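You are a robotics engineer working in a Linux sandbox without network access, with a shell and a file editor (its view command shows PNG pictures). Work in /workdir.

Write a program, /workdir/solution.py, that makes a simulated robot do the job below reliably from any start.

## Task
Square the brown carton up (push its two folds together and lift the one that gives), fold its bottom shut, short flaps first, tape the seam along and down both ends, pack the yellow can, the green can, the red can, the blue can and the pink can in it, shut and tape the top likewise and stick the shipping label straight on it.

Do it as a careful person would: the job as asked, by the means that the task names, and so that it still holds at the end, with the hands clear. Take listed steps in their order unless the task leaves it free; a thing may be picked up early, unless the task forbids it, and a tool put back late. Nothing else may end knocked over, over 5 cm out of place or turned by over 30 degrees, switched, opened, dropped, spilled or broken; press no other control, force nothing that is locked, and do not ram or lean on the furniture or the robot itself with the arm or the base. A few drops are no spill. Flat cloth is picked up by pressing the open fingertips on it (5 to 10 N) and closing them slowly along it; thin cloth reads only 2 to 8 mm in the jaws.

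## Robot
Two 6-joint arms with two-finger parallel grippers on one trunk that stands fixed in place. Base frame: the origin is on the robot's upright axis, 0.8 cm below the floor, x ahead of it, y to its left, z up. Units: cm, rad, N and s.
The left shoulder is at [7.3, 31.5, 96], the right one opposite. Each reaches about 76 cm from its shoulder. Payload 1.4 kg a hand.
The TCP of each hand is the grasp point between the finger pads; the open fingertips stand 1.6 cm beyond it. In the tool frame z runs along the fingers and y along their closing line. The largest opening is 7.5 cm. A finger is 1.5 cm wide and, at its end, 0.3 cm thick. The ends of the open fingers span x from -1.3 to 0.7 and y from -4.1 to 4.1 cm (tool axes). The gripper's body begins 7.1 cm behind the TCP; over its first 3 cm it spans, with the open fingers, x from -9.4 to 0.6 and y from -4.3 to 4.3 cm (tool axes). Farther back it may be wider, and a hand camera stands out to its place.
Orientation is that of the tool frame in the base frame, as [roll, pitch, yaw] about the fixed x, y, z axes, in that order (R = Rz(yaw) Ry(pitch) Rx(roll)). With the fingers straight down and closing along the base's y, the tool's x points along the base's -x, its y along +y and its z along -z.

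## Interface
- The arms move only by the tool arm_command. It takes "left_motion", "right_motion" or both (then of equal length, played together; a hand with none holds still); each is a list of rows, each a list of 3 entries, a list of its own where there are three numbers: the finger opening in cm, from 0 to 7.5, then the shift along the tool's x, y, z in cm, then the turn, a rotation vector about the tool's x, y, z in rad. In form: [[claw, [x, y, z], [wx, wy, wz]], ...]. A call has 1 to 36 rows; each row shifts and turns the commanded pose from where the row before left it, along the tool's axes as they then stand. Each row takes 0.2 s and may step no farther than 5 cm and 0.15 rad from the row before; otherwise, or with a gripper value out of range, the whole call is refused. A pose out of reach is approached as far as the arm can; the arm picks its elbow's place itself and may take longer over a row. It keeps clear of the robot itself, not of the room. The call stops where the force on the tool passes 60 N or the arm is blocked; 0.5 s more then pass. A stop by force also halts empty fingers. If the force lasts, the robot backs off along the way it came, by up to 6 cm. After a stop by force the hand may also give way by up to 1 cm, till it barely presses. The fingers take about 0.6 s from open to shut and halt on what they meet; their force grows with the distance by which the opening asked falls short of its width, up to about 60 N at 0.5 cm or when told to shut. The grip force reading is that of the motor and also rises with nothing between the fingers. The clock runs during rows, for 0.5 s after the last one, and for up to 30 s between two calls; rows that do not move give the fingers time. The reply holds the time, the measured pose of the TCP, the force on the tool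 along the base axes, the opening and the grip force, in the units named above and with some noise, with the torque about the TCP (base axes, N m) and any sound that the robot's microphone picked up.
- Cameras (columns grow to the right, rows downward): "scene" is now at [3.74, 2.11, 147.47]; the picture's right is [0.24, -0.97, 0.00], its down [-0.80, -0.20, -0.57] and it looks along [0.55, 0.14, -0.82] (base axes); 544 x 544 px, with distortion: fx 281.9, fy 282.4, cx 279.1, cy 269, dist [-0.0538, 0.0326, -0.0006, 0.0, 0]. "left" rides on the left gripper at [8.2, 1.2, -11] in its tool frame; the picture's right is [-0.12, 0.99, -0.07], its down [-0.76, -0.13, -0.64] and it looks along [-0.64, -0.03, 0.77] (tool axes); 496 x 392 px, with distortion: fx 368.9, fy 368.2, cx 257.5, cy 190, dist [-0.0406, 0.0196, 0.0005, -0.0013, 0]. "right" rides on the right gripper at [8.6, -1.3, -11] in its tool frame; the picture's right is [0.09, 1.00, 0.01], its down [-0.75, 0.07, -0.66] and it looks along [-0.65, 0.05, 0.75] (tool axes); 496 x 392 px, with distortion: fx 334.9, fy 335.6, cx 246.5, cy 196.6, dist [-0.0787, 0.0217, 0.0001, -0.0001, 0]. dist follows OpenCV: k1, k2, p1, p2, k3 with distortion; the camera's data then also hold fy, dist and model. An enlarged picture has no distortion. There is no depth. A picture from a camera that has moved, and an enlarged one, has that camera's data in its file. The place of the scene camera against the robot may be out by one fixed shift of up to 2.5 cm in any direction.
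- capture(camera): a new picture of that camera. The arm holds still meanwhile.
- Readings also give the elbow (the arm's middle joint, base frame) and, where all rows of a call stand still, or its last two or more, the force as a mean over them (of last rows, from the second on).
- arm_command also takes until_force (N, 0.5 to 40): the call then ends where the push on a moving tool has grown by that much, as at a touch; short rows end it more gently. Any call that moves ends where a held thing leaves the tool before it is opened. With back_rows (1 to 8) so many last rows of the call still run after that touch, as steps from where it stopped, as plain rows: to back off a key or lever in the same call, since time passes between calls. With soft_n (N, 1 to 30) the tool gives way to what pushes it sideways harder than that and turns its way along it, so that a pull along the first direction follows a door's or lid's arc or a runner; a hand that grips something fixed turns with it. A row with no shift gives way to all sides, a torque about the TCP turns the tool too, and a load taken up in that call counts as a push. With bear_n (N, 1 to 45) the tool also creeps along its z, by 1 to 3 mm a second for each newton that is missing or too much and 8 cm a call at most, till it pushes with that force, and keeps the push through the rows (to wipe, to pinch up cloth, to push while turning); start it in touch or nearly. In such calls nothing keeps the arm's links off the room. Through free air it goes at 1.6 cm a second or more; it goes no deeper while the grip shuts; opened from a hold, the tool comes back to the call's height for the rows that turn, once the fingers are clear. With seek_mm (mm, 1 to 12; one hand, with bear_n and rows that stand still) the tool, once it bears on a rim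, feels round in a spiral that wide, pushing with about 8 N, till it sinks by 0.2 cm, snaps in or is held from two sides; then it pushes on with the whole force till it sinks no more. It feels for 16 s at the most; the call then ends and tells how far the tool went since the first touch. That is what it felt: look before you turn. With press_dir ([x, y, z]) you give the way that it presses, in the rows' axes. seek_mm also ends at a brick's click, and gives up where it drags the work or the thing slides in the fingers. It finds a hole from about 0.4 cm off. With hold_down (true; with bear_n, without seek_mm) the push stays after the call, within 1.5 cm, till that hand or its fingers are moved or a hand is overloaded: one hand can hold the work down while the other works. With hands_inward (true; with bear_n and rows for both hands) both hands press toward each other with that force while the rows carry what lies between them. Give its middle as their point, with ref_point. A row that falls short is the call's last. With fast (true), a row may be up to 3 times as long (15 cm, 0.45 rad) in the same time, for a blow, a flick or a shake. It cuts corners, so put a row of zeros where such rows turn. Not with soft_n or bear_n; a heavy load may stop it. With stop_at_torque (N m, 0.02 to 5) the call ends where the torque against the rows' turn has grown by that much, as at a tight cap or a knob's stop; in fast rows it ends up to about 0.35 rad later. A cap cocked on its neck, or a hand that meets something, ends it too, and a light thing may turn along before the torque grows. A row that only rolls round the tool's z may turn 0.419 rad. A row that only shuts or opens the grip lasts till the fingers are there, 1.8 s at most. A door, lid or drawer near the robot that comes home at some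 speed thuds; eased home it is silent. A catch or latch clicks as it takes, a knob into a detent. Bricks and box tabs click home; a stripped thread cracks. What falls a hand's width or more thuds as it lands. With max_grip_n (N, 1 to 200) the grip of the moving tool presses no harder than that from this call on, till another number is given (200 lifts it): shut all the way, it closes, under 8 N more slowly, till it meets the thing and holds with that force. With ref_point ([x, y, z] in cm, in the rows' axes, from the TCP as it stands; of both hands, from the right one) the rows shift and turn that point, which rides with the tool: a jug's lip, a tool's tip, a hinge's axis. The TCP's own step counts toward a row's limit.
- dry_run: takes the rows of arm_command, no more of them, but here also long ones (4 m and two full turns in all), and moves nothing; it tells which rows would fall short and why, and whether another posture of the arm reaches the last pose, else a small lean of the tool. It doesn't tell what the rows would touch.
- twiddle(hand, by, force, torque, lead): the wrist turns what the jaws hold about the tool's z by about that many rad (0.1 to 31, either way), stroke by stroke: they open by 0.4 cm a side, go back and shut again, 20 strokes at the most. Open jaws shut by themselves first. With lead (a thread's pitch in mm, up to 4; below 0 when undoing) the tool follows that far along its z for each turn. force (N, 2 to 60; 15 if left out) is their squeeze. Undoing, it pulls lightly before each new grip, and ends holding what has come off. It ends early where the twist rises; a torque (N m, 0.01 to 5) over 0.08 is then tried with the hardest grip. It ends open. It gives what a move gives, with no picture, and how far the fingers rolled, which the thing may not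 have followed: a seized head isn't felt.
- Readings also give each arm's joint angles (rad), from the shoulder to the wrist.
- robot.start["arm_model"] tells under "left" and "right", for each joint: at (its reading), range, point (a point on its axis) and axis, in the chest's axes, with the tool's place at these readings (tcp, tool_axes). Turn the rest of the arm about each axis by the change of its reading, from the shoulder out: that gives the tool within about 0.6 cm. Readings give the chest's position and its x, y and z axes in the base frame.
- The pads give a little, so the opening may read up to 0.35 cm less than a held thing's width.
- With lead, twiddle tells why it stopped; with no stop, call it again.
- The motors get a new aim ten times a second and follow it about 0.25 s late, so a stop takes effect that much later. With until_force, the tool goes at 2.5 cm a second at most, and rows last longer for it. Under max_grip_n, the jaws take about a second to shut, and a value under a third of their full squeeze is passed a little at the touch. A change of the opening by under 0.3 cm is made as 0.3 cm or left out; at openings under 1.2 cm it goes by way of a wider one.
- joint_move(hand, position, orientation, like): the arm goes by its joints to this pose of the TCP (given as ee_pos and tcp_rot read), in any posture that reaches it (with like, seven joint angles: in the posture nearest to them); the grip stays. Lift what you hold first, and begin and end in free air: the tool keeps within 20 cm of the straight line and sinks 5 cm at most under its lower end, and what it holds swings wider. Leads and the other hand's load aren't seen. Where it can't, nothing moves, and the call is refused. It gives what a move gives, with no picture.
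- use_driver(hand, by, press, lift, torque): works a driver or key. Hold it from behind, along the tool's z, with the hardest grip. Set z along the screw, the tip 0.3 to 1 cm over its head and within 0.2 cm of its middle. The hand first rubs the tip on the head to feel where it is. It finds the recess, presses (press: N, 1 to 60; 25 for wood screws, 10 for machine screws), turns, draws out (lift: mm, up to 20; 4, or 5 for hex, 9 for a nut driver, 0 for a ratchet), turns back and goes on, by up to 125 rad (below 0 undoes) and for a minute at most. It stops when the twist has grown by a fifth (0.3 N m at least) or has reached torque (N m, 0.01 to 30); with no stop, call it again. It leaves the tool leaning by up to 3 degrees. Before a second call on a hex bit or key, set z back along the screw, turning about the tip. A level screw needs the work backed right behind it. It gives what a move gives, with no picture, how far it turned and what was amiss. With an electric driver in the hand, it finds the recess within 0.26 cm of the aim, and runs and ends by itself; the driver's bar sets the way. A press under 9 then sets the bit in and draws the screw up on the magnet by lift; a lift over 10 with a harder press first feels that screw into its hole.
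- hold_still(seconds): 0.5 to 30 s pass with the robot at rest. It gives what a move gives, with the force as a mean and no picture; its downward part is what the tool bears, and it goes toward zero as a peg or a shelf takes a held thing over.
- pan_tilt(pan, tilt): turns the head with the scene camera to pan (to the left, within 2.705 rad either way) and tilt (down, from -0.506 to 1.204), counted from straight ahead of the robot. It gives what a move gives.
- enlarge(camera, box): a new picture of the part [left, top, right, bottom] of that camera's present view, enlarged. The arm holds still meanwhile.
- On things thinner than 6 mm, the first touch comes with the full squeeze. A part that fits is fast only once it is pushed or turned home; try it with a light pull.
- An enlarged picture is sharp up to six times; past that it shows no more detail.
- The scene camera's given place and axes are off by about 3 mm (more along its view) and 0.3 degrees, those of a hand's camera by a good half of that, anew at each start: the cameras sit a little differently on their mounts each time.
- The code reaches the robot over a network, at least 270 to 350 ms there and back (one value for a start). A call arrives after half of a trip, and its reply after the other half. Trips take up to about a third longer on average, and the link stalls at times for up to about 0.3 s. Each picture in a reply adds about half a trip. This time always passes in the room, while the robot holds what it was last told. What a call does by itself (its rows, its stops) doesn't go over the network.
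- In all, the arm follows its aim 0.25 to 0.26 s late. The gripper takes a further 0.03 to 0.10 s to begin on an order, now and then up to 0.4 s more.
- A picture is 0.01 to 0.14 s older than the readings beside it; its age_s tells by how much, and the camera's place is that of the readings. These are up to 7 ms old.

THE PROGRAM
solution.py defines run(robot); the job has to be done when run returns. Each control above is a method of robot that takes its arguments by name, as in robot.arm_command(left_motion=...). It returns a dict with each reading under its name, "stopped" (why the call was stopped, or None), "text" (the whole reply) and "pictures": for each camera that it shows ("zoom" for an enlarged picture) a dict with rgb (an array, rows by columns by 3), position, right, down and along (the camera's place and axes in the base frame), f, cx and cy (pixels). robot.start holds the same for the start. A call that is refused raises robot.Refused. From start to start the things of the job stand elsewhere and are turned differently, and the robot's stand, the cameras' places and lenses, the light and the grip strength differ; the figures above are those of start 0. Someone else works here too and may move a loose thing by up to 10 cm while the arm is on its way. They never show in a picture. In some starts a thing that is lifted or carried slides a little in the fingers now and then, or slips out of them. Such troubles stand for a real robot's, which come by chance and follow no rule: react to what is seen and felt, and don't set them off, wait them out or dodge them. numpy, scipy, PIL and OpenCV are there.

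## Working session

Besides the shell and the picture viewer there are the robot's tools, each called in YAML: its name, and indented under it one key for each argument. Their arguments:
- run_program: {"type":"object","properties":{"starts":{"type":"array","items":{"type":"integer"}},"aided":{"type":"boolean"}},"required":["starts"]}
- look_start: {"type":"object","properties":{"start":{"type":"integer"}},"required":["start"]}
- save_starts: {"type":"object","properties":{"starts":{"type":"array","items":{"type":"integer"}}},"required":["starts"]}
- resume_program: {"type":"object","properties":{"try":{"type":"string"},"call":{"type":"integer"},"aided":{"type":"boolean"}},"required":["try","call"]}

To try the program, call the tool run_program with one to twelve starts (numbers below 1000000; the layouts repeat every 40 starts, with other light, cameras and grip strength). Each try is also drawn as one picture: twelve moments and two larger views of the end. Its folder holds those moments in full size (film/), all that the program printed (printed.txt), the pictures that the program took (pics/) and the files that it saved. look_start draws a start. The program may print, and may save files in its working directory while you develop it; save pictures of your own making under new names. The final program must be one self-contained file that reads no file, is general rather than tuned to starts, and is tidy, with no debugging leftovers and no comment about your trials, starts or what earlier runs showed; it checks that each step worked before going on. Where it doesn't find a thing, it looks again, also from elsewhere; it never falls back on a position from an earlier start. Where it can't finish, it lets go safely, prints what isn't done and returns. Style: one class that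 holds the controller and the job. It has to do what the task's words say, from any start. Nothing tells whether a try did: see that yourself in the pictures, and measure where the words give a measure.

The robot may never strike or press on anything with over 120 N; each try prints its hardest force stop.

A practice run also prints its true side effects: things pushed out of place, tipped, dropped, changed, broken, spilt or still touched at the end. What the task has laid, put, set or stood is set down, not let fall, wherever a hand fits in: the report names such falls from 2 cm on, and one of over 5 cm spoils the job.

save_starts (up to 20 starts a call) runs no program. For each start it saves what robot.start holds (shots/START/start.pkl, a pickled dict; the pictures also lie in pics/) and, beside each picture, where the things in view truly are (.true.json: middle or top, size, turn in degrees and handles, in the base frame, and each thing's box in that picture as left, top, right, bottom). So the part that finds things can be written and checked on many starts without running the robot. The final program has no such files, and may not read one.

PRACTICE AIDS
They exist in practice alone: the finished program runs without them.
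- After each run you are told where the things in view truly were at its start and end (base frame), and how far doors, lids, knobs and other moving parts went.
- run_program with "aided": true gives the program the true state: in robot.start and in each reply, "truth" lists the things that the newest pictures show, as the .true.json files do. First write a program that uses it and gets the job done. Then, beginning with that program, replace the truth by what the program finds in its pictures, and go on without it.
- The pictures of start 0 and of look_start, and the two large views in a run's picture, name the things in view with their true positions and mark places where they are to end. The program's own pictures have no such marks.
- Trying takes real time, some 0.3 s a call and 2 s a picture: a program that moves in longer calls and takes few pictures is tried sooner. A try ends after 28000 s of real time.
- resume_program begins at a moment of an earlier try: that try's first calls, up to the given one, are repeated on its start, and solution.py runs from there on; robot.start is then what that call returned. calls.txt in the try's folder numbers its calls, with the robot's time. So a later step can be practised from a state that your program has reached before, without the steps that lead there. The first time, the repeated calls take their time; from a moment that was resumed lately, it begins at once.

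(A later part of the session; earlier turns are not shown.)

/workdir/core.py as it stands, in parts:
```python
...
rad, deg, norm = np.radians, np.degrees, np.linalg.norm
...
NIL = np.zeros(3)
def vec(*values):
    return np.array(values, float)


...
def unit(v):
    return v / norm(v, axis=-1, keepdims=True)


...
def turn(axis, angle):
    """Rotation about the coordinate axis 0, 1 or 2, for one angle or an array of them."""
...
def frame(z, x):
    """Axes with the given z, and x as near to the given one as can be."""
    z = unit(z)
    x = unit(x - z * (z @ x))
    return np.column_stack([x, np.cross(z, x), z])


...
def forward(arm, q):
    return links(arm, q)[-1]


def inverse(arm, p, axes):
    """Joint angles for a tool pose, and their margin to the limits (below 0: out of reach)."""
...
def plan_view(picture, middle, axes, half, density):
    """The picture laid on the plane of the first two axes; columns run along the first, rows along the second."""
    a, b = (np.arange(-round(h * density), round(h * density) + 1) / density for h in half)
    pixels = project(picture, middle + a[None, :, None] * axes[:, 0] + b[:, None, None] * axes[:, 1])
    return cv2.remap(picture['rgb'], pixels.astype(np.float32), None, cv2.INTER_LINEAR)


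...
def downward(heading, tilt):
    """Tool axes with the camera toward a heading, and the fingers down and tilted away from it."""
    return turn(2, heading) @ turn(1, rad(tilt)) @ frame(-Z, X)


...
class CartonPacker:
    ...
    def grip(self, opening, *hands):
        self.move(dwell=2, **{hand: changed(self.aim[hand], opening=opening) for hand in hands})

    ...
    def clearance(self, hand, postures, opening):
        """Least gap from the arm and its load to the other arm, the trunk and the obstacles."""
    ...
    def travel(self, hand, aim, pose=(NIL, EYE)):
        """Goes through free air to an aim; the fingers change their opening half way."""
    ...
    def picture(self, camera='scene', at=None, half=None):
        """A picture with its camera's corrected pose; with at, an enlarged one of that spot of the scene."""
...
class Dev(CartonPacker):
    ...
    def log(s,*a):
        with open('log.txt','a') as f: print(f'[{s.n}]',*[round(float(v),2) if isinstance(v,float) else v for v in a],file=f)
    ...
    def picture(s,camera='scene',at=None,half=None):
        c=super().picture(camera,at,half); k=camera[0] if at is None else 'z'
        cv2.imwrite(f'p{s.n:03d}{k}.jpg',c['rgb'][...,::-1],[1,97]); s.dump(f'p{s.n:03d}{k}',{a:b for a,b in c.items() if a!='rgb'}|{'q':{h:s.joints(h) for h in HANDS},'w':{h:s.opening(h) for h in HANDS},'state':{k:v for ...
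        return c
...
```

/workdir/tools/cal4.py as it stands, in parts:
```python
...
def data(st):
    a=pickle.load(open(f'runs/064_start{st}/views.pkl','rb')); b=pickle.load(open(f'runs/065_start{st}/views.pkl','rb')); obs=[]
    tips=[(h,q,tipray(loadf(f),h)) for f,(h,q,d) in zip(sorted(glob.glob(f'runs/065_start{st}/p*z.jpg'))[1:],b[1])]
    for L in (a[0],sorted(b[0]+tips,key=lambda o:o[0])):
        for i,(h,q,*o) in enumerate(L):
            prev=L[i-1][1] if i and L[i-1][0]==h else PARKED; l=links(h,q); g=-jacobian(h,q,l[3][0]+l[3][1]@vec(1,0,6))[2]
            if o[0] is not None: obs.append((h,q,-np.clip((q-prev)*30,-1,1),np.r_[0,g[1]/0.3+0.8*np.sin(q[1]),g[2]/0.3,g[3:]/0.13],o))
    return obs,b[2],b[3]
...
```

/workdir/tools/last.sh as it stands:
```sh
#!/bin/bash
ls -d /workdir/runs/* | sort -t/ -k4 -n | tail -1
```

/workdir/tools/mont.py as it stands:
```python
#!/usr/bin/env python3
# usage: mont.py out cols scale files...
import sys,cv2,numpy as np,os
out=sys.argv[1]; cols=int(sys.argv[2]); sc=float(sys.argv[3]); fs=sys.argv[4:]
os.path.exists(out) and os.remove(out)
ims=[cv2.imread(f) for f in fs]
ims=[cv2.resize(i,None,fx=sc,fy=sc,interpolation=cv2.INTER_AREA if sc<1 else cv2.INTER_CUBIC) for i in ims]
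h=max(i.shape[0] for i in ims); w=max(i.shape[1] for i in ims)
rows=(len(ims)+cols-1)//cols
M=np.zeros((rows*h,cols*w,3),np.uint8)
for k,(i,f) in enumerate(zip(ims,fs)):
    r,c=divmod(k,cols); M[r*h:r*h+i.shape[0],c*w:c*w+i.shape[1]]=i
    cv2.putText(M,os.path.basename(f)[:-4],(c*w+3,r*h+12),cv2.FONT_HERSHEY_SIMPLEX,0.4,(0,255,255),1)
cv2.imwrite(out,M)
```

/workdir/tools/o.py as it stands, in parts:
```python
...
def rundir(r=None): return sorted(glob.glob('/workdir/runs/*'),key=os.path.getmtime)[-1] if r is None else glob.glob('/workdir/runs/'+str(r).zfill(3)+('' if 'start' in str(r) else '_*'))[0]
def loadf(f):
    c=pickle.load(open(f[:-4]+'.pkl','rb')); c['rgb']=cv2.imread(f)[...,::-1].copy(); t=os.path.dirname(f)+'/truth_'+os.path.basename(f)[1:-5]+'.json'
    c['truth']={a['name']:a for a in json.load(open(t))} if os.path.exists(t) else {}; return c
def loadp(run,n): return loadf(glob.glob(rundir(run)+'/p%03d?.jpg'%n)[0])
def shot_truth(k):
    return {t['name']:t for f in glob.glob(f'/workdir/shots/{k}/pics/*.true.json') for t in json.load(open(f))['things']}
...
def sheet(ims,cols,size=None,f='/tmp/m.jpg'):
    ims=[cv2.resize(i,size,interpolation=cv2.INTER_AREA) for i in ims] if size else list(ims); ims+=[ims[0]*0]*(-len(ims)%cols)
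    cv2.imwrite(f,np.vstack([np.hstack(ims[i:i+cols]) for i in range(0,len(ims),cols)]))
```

resume_program:
  try: "071_start18"
  call: 171
  aided: true

```text
start 18: the program ran to its end; ended at 564 s after 98 calls; force stops 0; side effects: none; picture: runs/075_start18/film.png
truly, at the start (base frame, cm): brown carton middle [42.5, 0.7, 73.6], turned -96.0 degrees; yellow can middle [58.5, 15.8, 77.7], turned 12.0 degrees; brown carton inside top [37.6, 1.2, 81.3], turned -96.0 degrees; green can middle [29.7, 30.5, 77.7], turned 168.0 degrees; red can middle [50.8, 28.5, 77.7], turned -164.0 degrees; blue can middle [43.2, 36.8, 77.7], turned 90.0 degrees; pink can middle [58.2, 24.2, 77.7], turned -165.0 degrees; shipping label middle [49.8, -45.8, 80.9], turned -96.0 degrees; red tape gun middle [33.6, -42.0, 76.3], turned -100.0 degrees; label feeder middle [52.3, -46.0, 77.2], turned -96.0 degrees; brown carton right bottom flap middle [31.7, -16.3, 73.9], turned to -0.0 degrees (shut 90.0, open 0.0); brown carton right wall middle [40.7, -17.2, 73.9], turned to 2.0 degrees (shut 90.0, open 0.0); brown carton back bottom flap middle [31.6, -13.2, 74.5], turned to 0.0 degrees (shut 90.0, open 0.0); brown carton back wall middle [41.0, -14.2, 74.5], turned to 178.0 degrees (shut 90.0, open 0.0); brown carton right top flap middle [49.6, -18.1, 73.9], turned to -0.0 degrees (shut 90.0, open 0.0); brown carton back top flap middle [50.3, -15.2, 74.5], turned to 0.0 degrees (shut 90.0, open 0.0)
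truly, at the end (base frame, cm): brown carton middle [45.2, -0.5, 79.2], turned 154.0 degrees; yellow can middle [49.3, 10.2, 76.6], turned 87.0 degrees; green can middle [46.9, 4.2, 78.0], turned -140.0 degrees; red can middle [42.1, 9.5, 78.4], turned 66.0 degrees; blue can middle [43.2, 36.8, 77.7], turned 90.0 degrees; pink can middle [58.2, 24.2, 77.7], turned -165.0 degrees; shipping label middle [49.8, -45.8, 80.9], turned -96.0 degrees; brown carton right top flap middle [38.5, 11.2, 88.2], turned to -0.6 degrees (shut 90.0, open 0.0); brown carton back top flap middle [51.3, 13.7, 88.6], turned to -0.7 degrees (shut 90.0, open 0.0); brown carton front top flap middle [45.1, -0.6, 88.6], turned to -1.5 degrees (shut 90.0, open 0.0); brown carton right wall middle [38.6, 11.2, 79.2], turned to 87.4 degrees (shut 90.0, open 0.0); brown carton left top flap middle [57.9, 1.9, 88.2], turned to -1.2 degrees (shut 90.0, open 0.0); brown carton back wall middle [51.2, 13.6, 79.2], turned to 92.6 degrees (shut 90.0, open 0.0); brown carton right bottom flap middle [42.1, 9.7, 74.0], turned to 89.9 degrees (shut 90.0, open 0.0); brown carton back bottom flap middle [49.6, 10.2, 73.6], turned to 90.2 degrees (shut 90.0, open 0.0); brown carton front bottom flap middle [46.8, 3.0, 73.6], turned to 90.2 degrees (shut 90.0, open 0.0)
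truly, parts that move: brown carton right bottom flap turns from 90 (shut) to 0 (open) degrees: -0 at the start, -0 to 90.5 on the way, 89.9 at the end; brown carton right wall turns from 90 (shut) to 0 (open) degrees: 2 at the start, 2 to 87.4 on the way, 87.4 at the end; brown carton back bottom flap turns from 90 (shut) to 0 (open) degrees: 0 at the start, 0 to 90.3 on the way, 90.2 at the end; brown carton back wall turns from 90 (shut) to 0 (open) degrees: 178 at the start, 92.6 to 178 on the way, 92.6 at the end; brown carton right top flap turns from 90 (shut) to 0 (open) degrees: -0 at the start, -0.6 to 1.2 on the way, -0.6 at the end; brown carton back top flap turns from 90 (shut) to 0 (open) degrees: 0 at the start, -1.9 to 1.5 on the way, -0.7 at the end; brown carton left bottom flap turns from 90 (shut) to 0 (open) degrees: 90.1 at the start, 89.9 to 90.1 on the way, 89.9 at the end; brown carton front bottom flap turns from 90 (shut) to 0 (open) degrees: 90.3 at the start, 90.2 to 90.3 on the way, 90.2 at the end
```

```bash
cd /workdir && cat $(tools/last.sh)/log.txt | grep -v "see TRUE" | cut -c1-200
```

```text
[173]    carton [39.93 -1.7  92.  ] -16 87.4 [90.1 90.5 90.3 90.3]
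[177] roll [11.5 -6.   8.  -6. ] at [10.56  0.14 -5.74] F [-5.  1. -1.] lean 6 rips 0
[178] roll [10.56 -1.   14.   -3.    1.  ] at [10.8   0.36 -0.06] F [-3.  1. -0.] lean 15 rips 2
[179] roll [10.8 -0.5 14.  -2.7  0.5] at [10.14  0.46  0.68] F [-2.  0. -0.] lean 14 rips 0
[180] roll [10.8 -0.1 14.  -2.7  0.5] at [9.97 0.47 0.87] F [-2. -0. -0.] lean 14 rips 0
[181] roll [10.8  0.3 14.  -2.7  0.5] at [8.86 0.42 1.13] F [-1.  1. -1.] lean 12 rips 0
[182] roll [ 8.36  1.13 14.   -0.5  -5.  ] at [7.22 0.02 1.05] F [ 0.  0. -5.] lean 12 rips 1
[183] roll [ 4.8   1.05  5.   -1.   -6.  ] at [ 4.23 -0.04  1.02] F [-1.  1. -7.] lean 4 rips 1
[186] hold2 TRUE babo=90 frbo=90 lebo=90 lewa=87 ribo=90 ([37.4, -9.0, 86.6], -16.0, 90) [39.5, -1.7, 91.5]
[188] roll [-8.7   1.02 43.   -1.   -3.  ] at [-9.59  0.27  1.11] F [ 2.  2. -5.] lean 42 rips 7
[189] roll [-9.5   1.11 45.   -0.5  -2.7 ] at [-9.9   0.18  1.16] F [ 1.  1. -4.] lean 44 rips 0
[190] roll [-10.     1.11  45.    -0.5   -2.7 ] at [-10.32   0.21   1.2 ] F [-0.  0. -3.] lean 45 rips 0
[191] roll [-10.5    1.11  45.    -0.5   -2.7 ] at [-10.7    0.14   1.18] F [-0.  0. -3.] lean 45 rips 0
[192] roll [-11.     1.11  45.    -0.5   -2.7 ] at [-11.19   0.08   1.17] F [ 1.  1. -4.] lean 45 rips 0
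[193] roll [-11.5    1.11  45.    -0.5   -2.7 ] at [-12.62  -0.4   -0.26] F [ 1.  1. -2.] lean 43 rips 0
[194] roll [-12.62  -0.59  47.     4.    -1.  ] at [-12.26  -0.9   -0.93] F [ 4.  1. -1.] lean 48 rips 0
[195] roll [-12.26  -5.09  47.     4.5   -1.5 ] at [-12.29  -0.4   -5.47] F [ 5.  1. -1.] lean 47 rips 2
[196] TEXT heard: snap
[196] roll [-12.79  -5.77  28.     5.  ] at [-12.28   0.33  -4.94] F [ 5.  1. -1.] lean 29 rips 0
[197] roll [-15.79   7.    30.  ] at [-15.95   0.48   7.37] F [ 0.  0. -1.] lean 30 rips 0
[198] cut TRUE babo=90 frbo=90 lebo=90 leto=-1 lewa=87 ribo=90 ([38.2, -9.2, 86.6], -13.0, 90) [40.0, -1.7, 91.5]
[199] CHECKPOINT tape_seam t 415.5
[206] CHECKPOINT put_gun_back t 429.4
[207] CHECKPOINT <lambda> t 433.6
[208]    carton [40.23 -1.89 92.  ] -13 87.4 [90.1 90.5 90.3 90.3]
[208] CHECKPOINT _carton t 433.6
[211]    carton [40.23 -1.89 92.  ] -13 87.4 [90.1 90.5 90.3 90.3]
[212] squeezed | l [41.5  5.6 84.7] lag [-0.5 -0.1 -0.1] F [-1. -9.  0.] w 0.0 | r [38.1 -9.9 85.3] lag [-0.2  0.3  0.5] F [2. 8. 0.] w 4.96
[213] lifted | l [ 42.7   7.3 102.6] lag [-0.5 -0.2  0.2] F [  0. -10.   2.] w 0.0 | r [ 38.6  -7.4 101.5] lag [-0.2  0.1 -0.9] F [2. 8. 3.] w 4.98
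[214] lifted TRUE babo=90 bato=-1 frbo=90 lebo=90 lewa=87 ribo=90 ([38.4, -7.6, 104.8], -16.0, 92) [40.8, -0.2, 109.5]
[215] rolled | l [ 42.9   7.4 102.7] lag [-0.3 -0.1  0.3] F [ -1. -10.   2.] w 0.0 | r [ 38.6  -7.2 103. ] lag [-0.2  0.3  0.6] F [3. 8. 0.] w 4.99
[216] rolled TRUE babo=90 bato=-1 frbo=90 frto=1 lebo=90 lewa=87 ribo=90 ([40.5, -8.0, 99.4], 168.0, 89) [42.2, -0.4, 94.6]
[220]    carton [42.76 -0.87 84.8 ] -7 87.4 [ 1.1 -1.1 -0.7  1. ]
[220] CHECKPOINT turn_carton_over t 467.4
[223]    carton [42.76 -0.87 84.8 ] -7 87.4 [ 1.1 -1.1 -0.7  1. ]
[229]    carton [38.07  8.7  84.8 ] -18 87.4 [ 1.1 -1.1 -0.7 -0. ]
[230] CHECKPOINT turned t 489.3
[237]    carton [38.07  8.7  84.8 ] -18 87.4 [ 1.1 -1.1 -0.7 -0. ]
[239] in TRUE babo=90 frbo=90 lebo=90 leto=-1 lewa=87 ribo=90 ([36.6, 1.5, 79.2], 161.0, 90) [39.1, 8.8, 74.2]
[239] in | l [46.1  9.3 77. ] lag [ 0.5 -0.1  0.5] F [ 0. -0. -2.] w 5.17
[241] set | l [45.9  9.5 79.8] lag [-0.5  0.4 -0.6] F [-0. -0.  2.] w 6.18
[243]    carton [40.07  9.1  84.8 ] -19 87.4 [ 1.1 -1.5 -0.7 -0.6]
[243] CHECKPOINT yellow t 511.5
[250]    carton [40.07  9.1  84.8 ] -19 87.4 [ 1.1 -1.5 -0.7 -0.6]
[252] in TRUE babo=90 frbo=90 frto=-2 lebo=90 leto=-2 lewa=87 ribo=90 rito=1 ([37.6, 0.8, 79.2], 161.0, 90) [40.2, 8.1, 74.2]
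[252] in | l [43.2  4.9 76.6] lag [0.1 0.  0.1] F [-0. -0.  0.] w 5.21
[254] set | l [43.9  4.8 80.1] lag [ 0.3  0.1 -0.1] F [-1. -0.  1.] w 6.1
[256]    carton [40.57  7.41 84.8 ] -20 87.4 [-0.6 -1.2 -1.5 -0.6]
[256] CHECKPOINT green t 536.6
[263]    carton [40.57  7.41 84.8 ] -20 87.4 [-0.6 -1.2 -1.5 -0.6]
[265] in TRUE babo=90 frbo=90 frto=-2 lebo=90 ribo=90 ([45.2, -0.5, 79.2], 154.0, 90) None
[265] in | l [40.  10.8 75.9] lag [-0.9  0.3 -0.5] F [ 1. -0.  1.] w 5.25
[267] set | l [40.5 10.6 79.7] lag [-0.2  0.  -0.4] F [0. 0. 2.] w 6.15
[269] FAILED for c in SLOTS: s.pack_can(c); s.save(c) | self.see_carton() | T=s.truth(); t=T['brown carton inside']; yaw=rad(t['yaw']) | KeyError: 'brown carton inside'
[269] CHECKPOINT end t 563.4
```

```bash
cd /workdir; rm -f /tmp/m.jpg; R=$(tools/last.sh); python3 tools/mont.py /tmp/m.jpg 4 0.75 $R/p198z.jpg $R/p237z.jpg $R/p239z.jpg $R/p243z.jpg $R/p252z.jpg $R/p256z.jpg $R/p263z.jpg $R/p265z.jpg
```

```text
(no output)
```

View /tmp/m.jpg

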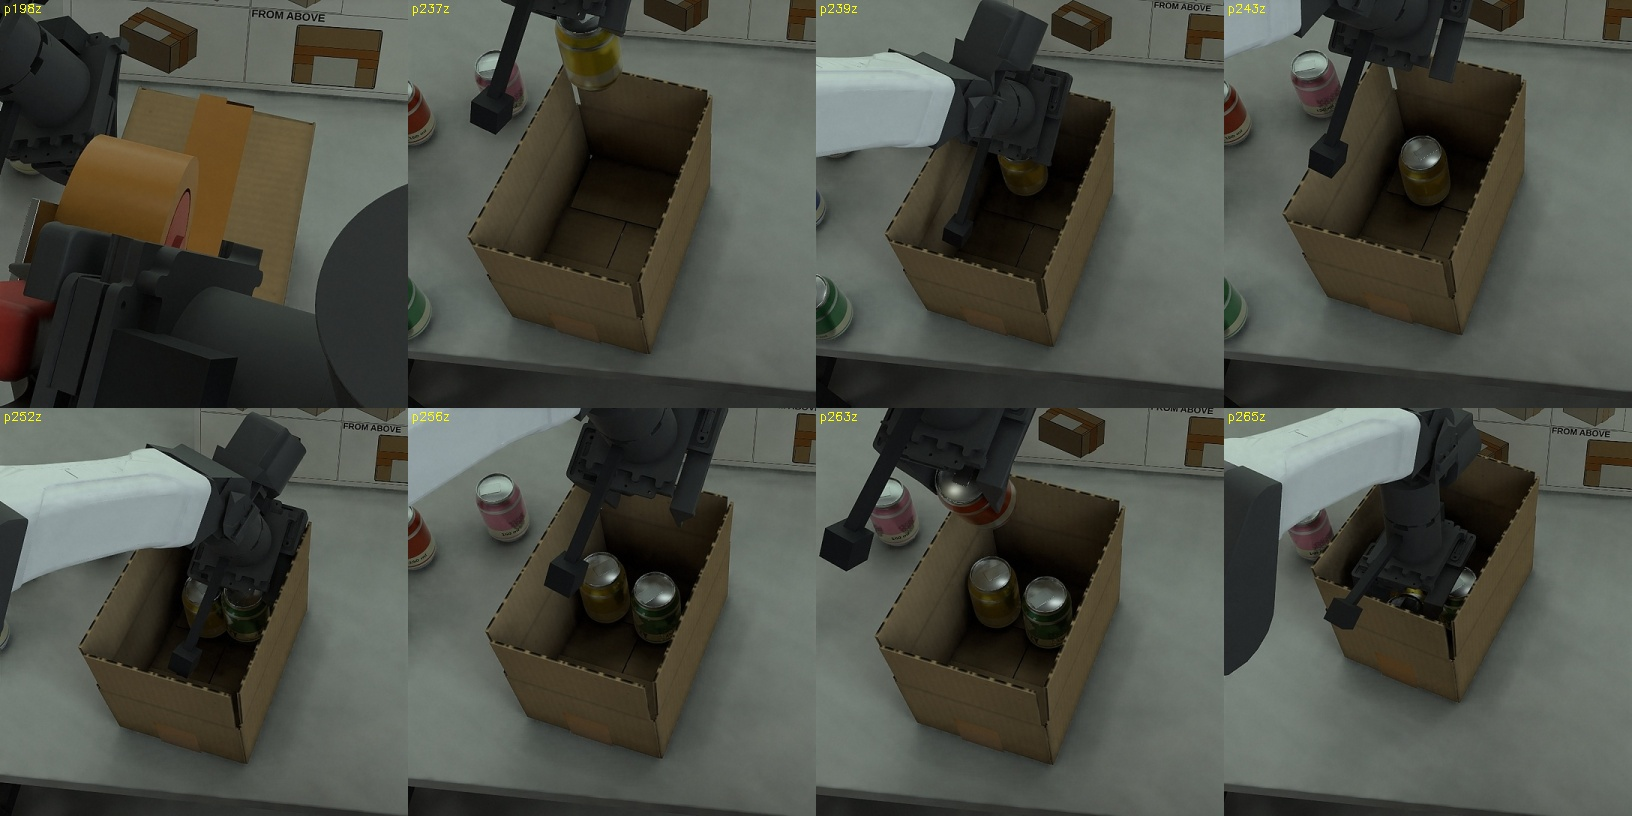

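```bash
cd /workdir && cat > /tmp/t.py <<'E'
import sys; sys.path.insert(0,"/workdir/tools"); from o import *
for n,col in ((237,'yellow'),(239,'yellow'),(243,'yellow'),(250,'green'),(252,'green'),(256,'green'),(263,'red'),(265,'red')):
    c=loadp('075',n); st=c['state']; p,A=forward(st['arm']['left'],c['q']['left']); T=c['truth']
    b=T['brown carton']; C=turn(2,rad(b['yaw']+180)); o=vec(*b['centre'])+C@vec(-0.34,7.6,0); o[2]=73.4
    w=[T[k]['centre'] for k in ('brown carton left wall','brown carton right wall') if k in T]
    print(n,'o',o[:2],np.mean(w,0)[:2] if len(w)==2 else '','tcp',(p-o)@C,'tilt %.0f'%deg(np.arcsin(A[:,2]@C[:,0])),*[(k[0],((vec(*t['centre'])-o)@C).round(1).tolist(),t['tilt']) for k,t in T.items() if k.split()[0] in('yellow','green','red') and 'can' in k and norm((vec(*t['centre'])-o)[:2])<14])
E
python3 /tmp/t.py
```

```text
237 o [38.03  8.63]  tcp [ 6.95  3.13 29.48] tilt 35 ('y', [6.9, 2.7, 26.7], 1)
239 o [38.75  8.8 ]  tcp [ 6.63  2.85 10.87] tilt 36 ('y', [6.7, 2.3, 8.1], 2)
243 o [40.05  9.  ]  tcp [ 5.08  2.23 23.15] tilt 35 ('y', [4.5, 2.2, 5.0], 0)
250 o [40.05  9.  ] [40.1   9.05] tcp [ 4.5  -2.98 29.64] tilt 24 ('y', [4.5, 2.2, 5.0], 0) ('g', [4.6, -3.3, 26.8], 1)
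252 o [39.75  8.1 ]  tcp [ 4.21 -1.88 10.47] tilt 24 ('y', [4.6, 3.0, 5.0], 0) ('g', [4.3, -2.3, 7.7], 1)
256 o [40.48  7.36] [40.6  7.5] tcp [ 3.33 -1.26 23.36] tilt 24 ('y', [4.2, 5.0, 5.0], 0) ('g', [3.7, -1.7, 5.0], 0)
263 o [40.48  7.36] [40.6  7.5] tcp [-0.9   3.   29.64] tilt 20 ('y', [4.2, 5.0, 5.0], 0) ('g', [3.7, -1.7, 5.0], 0) ('r', [1.5, 2.6, 27.3], 25)
265 o [48.23  6.48]  tcp [-9.07  0.32  9.82] tilt -7 ('y', [-0.7, 3.8, 3.2], 87) ('g', [-0.2, -2.6, 4.6], 0) ('r', [-7.4, 0.1, 6.9], 1)
```

```bash
cd /workdir && cat > x/b.py <<'E'
#include x/stubs.py
def job(s):
    eye=s.overview['position']; rng=np.random.default_rng(1)
    for view in (X,-X,Y,-Y):
        best=(0.05,None)
        for _ in range(3000):
            m=rng.uniform((30,-10,100),(58,35,115)); A=frame(m-eye,rng.normal(size=3))@frame(view,Z).T; aim=(m-A@vec(-2,0,-7),A,6.2,NIL)
            q,g=inverse(s.arm['left'],*aim[:2])
            if g>0.1 and norm(m-eye)>best[0] and s.clearance('left',q,6.2)[0]>2: best=(norm(m-eye),aim,m)
        if best[1]:
            s.travel('left',best[1]); s.grip(6.2,'left'); s.picture(at=best[2],half=14); s.log(view,best[0])
E
python3 tools/b.py x/b.py 075 230 && python3 tools/fake.py 075
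```

```text
[239] CHECKPOINT end t 507.4
```

resume_program:
  try: "075_start18"
  call: 230
  aided: true

```text
start 18: the program ran to its end; ended at 510 s after 9 calls; force stops 0; side effects: none; picture: runs/076_start18/film.png
truly, at the start (base frame, cm): brown carton middle [42.5, 0.7, 73.6], turned -96.0 degrees; yellow can middle [58.5, 15.8, 77.7], turned 12.0 degrees; brown carton inside top [37.6, 1.2, 81.3], turned -96.0 degrees; green can middle [29.7, 30.5, 77.7], turned 168.0 degrees; red can middle [50.8, 28.5, 77.7], turned -164.0 degrees; blue can middle [43.2, 36.8, 77.7], turned 90.0 degrees; pink can middle [58.2, 24.2, 77.7], turned -165.0 degrees; shipping label middle [49.8, -45.8, 80.9], turned -96.0 degrees; red tape gun middle [33.6, -42.0, 76.3], turned -100.0 degrees; label feeder middle [52.3, -46.0, 77.2], turned -96.0 degrees; brown carton right bottom flap middle [31.7, -16.3, 73.9], turned to -0.0 degrees (shut 90.0, open 0.0); brown carton right wall middle [40.7, -17.2, 73.9], turned to 2.0 degrees (shut 90.0, open 0.0); brown carton back bottom flap middle [31.6, -13.2, 74.5], turned to 0.0 degrees (shut 90.0, open 0.0); brown carton back wall middle [41.0, -14.2, 74.5], turned to 178.0 degrees (shut 90.0, open 0.0); brown carton right top flap middle [49.6, -18.1, 73.9], turned to -0.0 degrees (shut 90.0, open 0.0); brown carton back top flap middle [50.3, -15.2, 74.5], turned to 0.0 degrees (shut 90.0, open 0.0)
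truly, at the end (base frame, cm): brown carton middle [36.0, 1.3, 79.2], turned 162.0 degrees; yellow can middle [58.5, 15.8, 77.7], turned 12.0 degrees; brown carton inside top [38.4, 8.6, 74.2], turned 162.0 degrees; green can middle [29.7, 30.5, 77.7], turned 168.0 degrees; red can middle [54.0, 35.3, 77.7], turned -154.0 degrees; blue can middle [43.2, 36.8, 77.7], turned 90.0 degrees; pink can middle [58.2, 24.2, 77.7], turned -165.0 degrees; shipping label middle [49.8, -45.8, 80.9], turned -96.0 degrees; brown carton back top flap middle [40.1, 16.1, 88.6], turned to -0.0 degrees (shut 90.0, open 0.0); red tape gun middle [33.7, -42.2, 76.3], turned -101.0 degrees; brown carton left top flap middle [48.3, 5.4, 88.2], turned to -1.1 degrees (shut 90.0, open 0.0); brown carton back wall middle [40.1, 16.1, 79.2], turned to 92.6 degrees (shut 90.0, open 0.0); brown carton left wall middle [48.2, 5.5, 79.2], turned to 87.4 degrees (shut 90.0, open 0.0); label feeder middle [52.3, -46.0, 77.2], turned -96.0 degrees; brown carton front top flap middle [36.0, 1.3, 88.6], turned to -0.7 degrees (shut 90.0, open 0.0); brown carton right top flap middle [28.0, 12.0, 88.2], turned to 1.1 degrees (shut 90.0, open 0.0)
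truly, parts that move: brown carton right bottom flap turns from 90 (shut) to 0 (open) degrees: -0 at the start, -0 to 90.5 on the way, 90 at the end; brown carton right wall turns from 90 (shut) to 0 (open) degrees: 2 at the start, 2 to 87.4 on the way, 87.4 at the end; brown carton back bottom flap turns from 90 (shut) to 0 (open) degrees: 0 at the start, 0 to 90.3 on the way, 90.3 at the end; brown carton back wall turns from 90 (shut) to 0 (open) degrees: 178 at the start, 92.6 to 178 on the way, 92.6 at the end; brown carton right top flap turns from 90 (shut) to 0 (open) degrees: -0 at the start, -0 to 1.2 on the way, 1.1 at the end; brown carton back top flap turns from 90 (shut) to 0 (open) degrees: 0 at the start, 0 to 0 on the way, -0 at the end; brown carton left bottom flap turns from 90 (shut) to 0 (open) degrees: 90.1 at the start, 90 to 90.1 on the way, 90 at the end; brown carton front bottom flap turns from 90 (shut) to 0 (open) degrees: 90.3 at the start, 90.2 to 90.3 on the way, 90.2 at the end
```

```bash
cd /workdir && cat $(tools/last.sh)/log.txt; rm -f /tmp/m.jpg; cat > /tmp/t.py <<'E'
import sys; sys.path.insert(0,"/workdir/tools"); from o import *
ims=[]
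for f in sorted(glob.glob(rundir('076')+'/p*z.jpg')):
    c=loadf(f); p,A=forward(c['state']['arm']['left'],c['q']['left']); v=unit(p-c['position'])@A
    a=Y if abs(v[0])>abs(v[1]) else X
    im=plan_view(c,p+A@vec(-4.4*a[1],0,-7),A@np.c_[a,Z,Z],(12,10),25)[...,::-1].astype(float); im=(255*(im/255)**0.55).astype(np.uint8).copy()
    for i in range(-12,13,2):
        for j in range(-16,4,2): cv2.circle(im,((i+12)*25,(j+17)*25),2 if i and j else 3,(0,0,255) if i*j==0 or i%10==0 or j%10==0 else (0,255,255),-1)
    cv2.putText(im,str(v.round(1)),(5,20),0,0.6,(255,0,0),2); ims.append(im)
sheet(ims,2)
E
python3 /tmp/t.py
```

```text
[233] [1. 0. 0.] 77.77
[236] [-1. -0. -0.] 76.95
[239] [0. 1. 0.] 77.47
[239] CHECKPOINT end t 509.3
```

View /tmp/m.jpg

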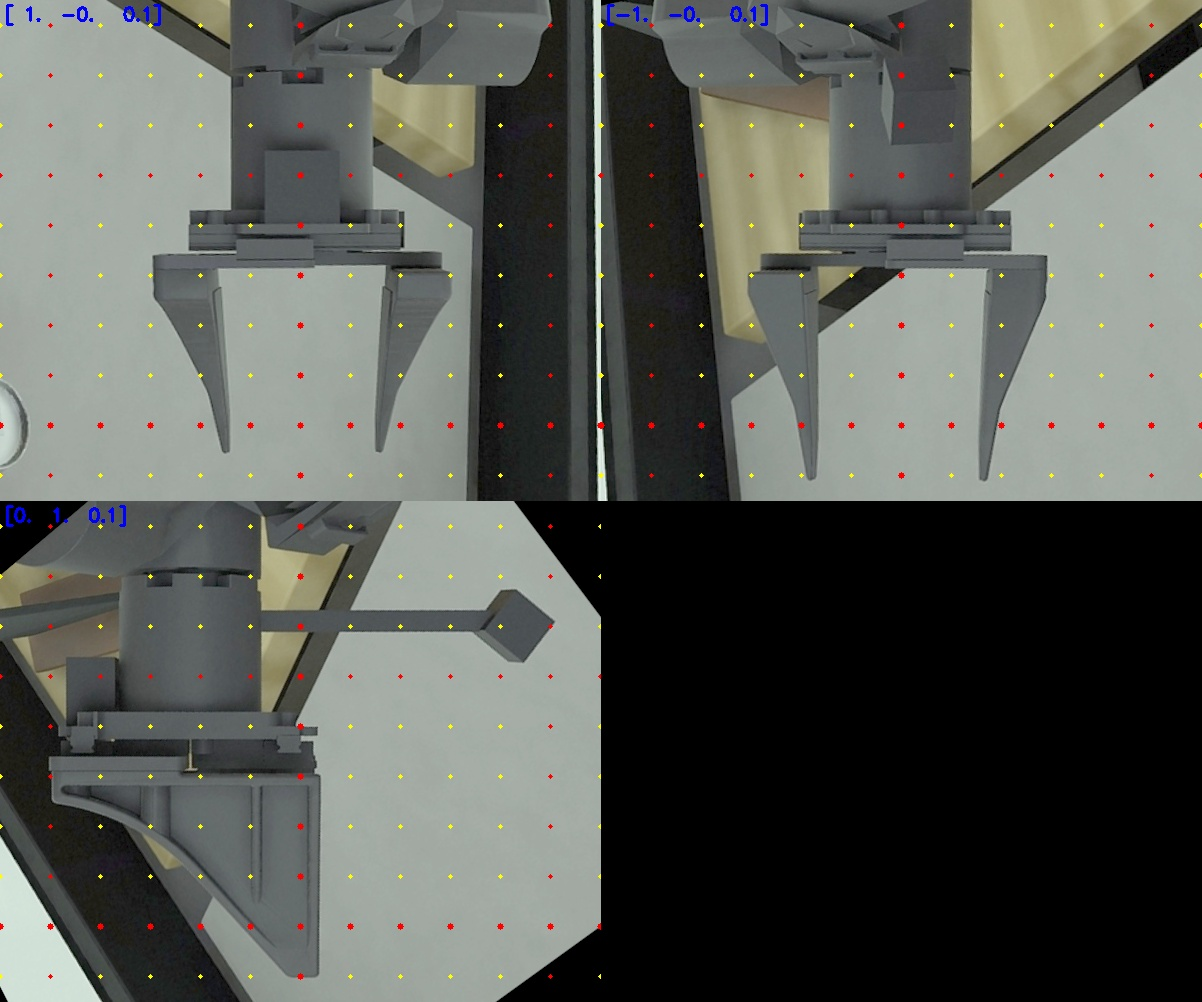

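```bash
cd /workdir
cat > tools/pack.py <<'E'
import sys; sys.path.insert(0,"/workdir/tools"); from o import *
from scipy.optimize import minimize
D,H,depth=5.7,8.4,0.6; r=D/2; w=r+0.35; maxlean=float(sys.argv[1]); hrange=float(sys.argv[2])
prof=[(1.8,0.3,-0.6),(1,0.4,-1.6),(0,0.6,-2.8),(-1,0.9,-4),(-2,1.3,-5.3),(-5,2.6,-9.5),(-6.8,2.6,-9.5)]
F=np.array([(x,s*(w+t*k),z) for z,t,xb in prof for x in np.linspace(0.7,xb,4) for s in(-1,1) for k in(0,1)])
S=np.array([(x,1.2,-11.7) for x in np.arange(-1,8,.5)]+[(8.7,0,-10.6),(8.7,2.3,-10.6),(8,1.2,-11.2),(9.4,1.2,-11.2),(10,1.2,-12)])
def cons(v):
    v=v[:25].reshape(5,5); out=[]
    for i,(x,y,hd,t,l) in enumerate(v):
        L=turn(2,hd)@turn(0,l); A=L@downward(0,deg(t)); up=L@Z; p=vec(x,y,0.74+r*abs(np.sin(l)))+up*(H-depth)
        P=p+F@A.T; C=p+S@A.T
        ins=lambda P:np.minimum(10.35-abs(P[:,0]),7.35-abs(P[:,1]))
        out+=list(np.maximum(ins(P),P[:,2]-19.1).reshape(-1,4,4).min(0).ravel()); out.append(np.maximum(abs(ins(C)+0.2)-0.4,C[:,2]-19.0).min()); out+=[10.35-r-abs(x),7.35-r-abs(y)]
        for j in range(i):
            out+=list(np.maximum(norm(P[:,:2]-v[j,:2],axis=1)-r+np.clip(P[:,2]-H+0.1,0,0.45),P[:,2]-H-0.74).reshape(-1,2,2).min((0,2))); out+=[norm(v[i,:2]-v[j,:2])-D,norm(p[:2]-v[j,:2])-D]
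    return np.array(out)
rng=np.random.default_rng(int(sys.argv[3])); B=np.array([(-7.5,7.5),(-4.5,4.5),(np.pi-rad(hrange),np.pi+rad(hrange)),(rad(-5),rad(45)),(-rad(maxlean),rad(maxlean))]*5+[(-5,3)]); res=[]; t0=time.time()
while time.time()-t0<150:
    v=rng.uniform(*B.T); pat=[[(-7,3),(-3.5,-3),(0,3),(3.5,-3),(7,3)],[(-6,3.5),(-6,-3.5),(0,0),(6,3.5),(6,-3.5)],[(-6.5,3.5),(-6.5,-3.5),(0,3.5),(0,-3.5),(6,0)],[(6.5,3.5),(6.5,-3.5),(0,3.5),(0,-3.5),(-6.5,0)]][rng.integers(4)]
    v[:25].reshape(5,5)[:,:2]=rng.permutation(pat); v[25]=-3
    o=minimize(lambda v:-v[25],v,jac=lambda v:-np.eye(26)[25],bounds=B,constraints={'type':'ineq','fun':lambda v:cons(v)-v[25]},method='SLSQP',options={'maxiter':30})
    res.append((cons(o.x).min(),o.x))
print(len(res))
for m,v in sorted(res,key=lambda e:-e[0])[:4]: print(round(m,2),(v[:25].reshape(5,5)*[1,1,57.3,57.3,57.3]).round(1).tolist())
E
python3 - <<'E'
import sys; sys.path.insert(0,"/workdir/tools"); from o import *
print(sorted((t['size'][0],t['size'][2]) for k in range(40) for n,t in shot_truth(k).items() if n=='yellow can'))
E
python3 tools/pack.py 0.01 100 0 > /tmp/p1 & python3 tools/pack.py 12 70 1 > /tmp/p2; wait; cat /tmp/p1 /tmp/p2
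```

```text
[(4.9, 8.6), (4.9, 9.0), (4.9, 9.2), (5.0, 8.8), (5.0, 8.9), (5.0, 9.0), (5.0, 9.2), (5.1, 8.3), (5.1, 8.8), (5.1, 9.0), (5.2, 8.5), (5.2, 9.4), (5.3, 8.1), (5.3, 8.3), (5.3, 8.4), (5.4, 8.3), (5.4, 8.5), (5.4, 8.5), (5.4, 8.9), (5.4, 9.2), (5.4, 9.4), (5.5, 8.2), (5.5, 8.2), (5.5, 8.3), (5.5, 8.8), (5.5, 9.3), (5.5, 9.4), (5.6, 8.2), (5.6, 8.2), (5.6, 8.3), (5.6, 8.4), (5.6, 8.8), (5.7, 8.3), (5.7, 8.4), (5.7, 8.4), (5.7, 8.4), (5.7, 8.5), (5.7, 8.7), (5.7, 9.4), (5.7, 9.5)]
553
0.34 [[-7.0, -1.2, 180.0, -4.0, -0.0], [6.8, -1.2, 180.0, 45.0, 0.0], [-4.2, 4.2, 90.0, 17.9, 0.0], [1.7, 2.6, 111.4, 13.5, -0.0], [-0.1, -3.6, 268.4, 6.4, 0.0]]
0.32 [[6.8, -1.2, 180.0, 45.0, 0.0], [0.1, -1.2, 180.0, 1.9, 0.0], [-7.2, -1.2, 180.0, -5.0, 0.0], [4.2, 4.2, 90.4, 18.1, -0.0], [-2.6, 4.2, 90.5, 9.6, 0.0]]
0.31 [[6.9, 0.9, 180.0, 45.0, 0.0], [-5.8, 1.2, 180.0, 32.8, -0.0], [0.3, 4.2, 112.3, 0.0, -0.0], [3.6, -4.2, 270.0, 19.0, 0.0], [-3.2, -4.2, 270.4, 8.6, 0.0]]
0.11 [[-7.4, -0.3, 184.7, 11.9, -0.0], [-1.9, 1.4, 180.0, 7.7, -0.0], [-2.0, -4.4, 246.4, -1.5, -0.0], [4.4, 4.4, 90.0, 5.5, -0.0], [4.4, -2.5, 270.0, 21.0, 0.0]]
375
0.52 [[2.2, 4.0, 110.0, 5.8, -5.0], [-6.9, -3.6, 249.3, -5.0, -12.0], [6.6, -0.4, 180.0, 45.0, -2.0], [-6.9, 3.6, 110.0, -5.0, 12.0], [0.2, -3.9, 250.0, 3.2, 0.6]]
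0.42 [[-6.8, -3.9, 177.6, 11.4, 12.0], [0.2, -3.4, 250.0, 8.6, 1.8], [7.0, -3.3, 182.7, 45.0, 12.0], [2.3, 3.1, 219.7, 45.0, -6.4], [-6.0, 2.2, 110.0, 11.2, 10.1]]
0.3 [[-1.1, -1.9, 250.0, 17.7, -7.5], [6.9, 3.6, 179.5, 45.0, -12.0], [4.4, -4.2, 164.9, 45.0, 10.9], [-0.4, 4.2, 110.0, 3.6, -2.2], [-7.2, -1.3, 164.2, 3.6, 9.9]]
0.28 [[6.5, 3.8, 182.4, 45.0, -12.0], [0.3, 3.1, 167.0, 3.2, -9.0], [-7.2, 1.2, 183.5, 12.9, -3.0], [4.8, -4.2, 170.2, 41.9, 11.1], [-1.4, -4.1, 248.8, 6.9, 6.0]]
```

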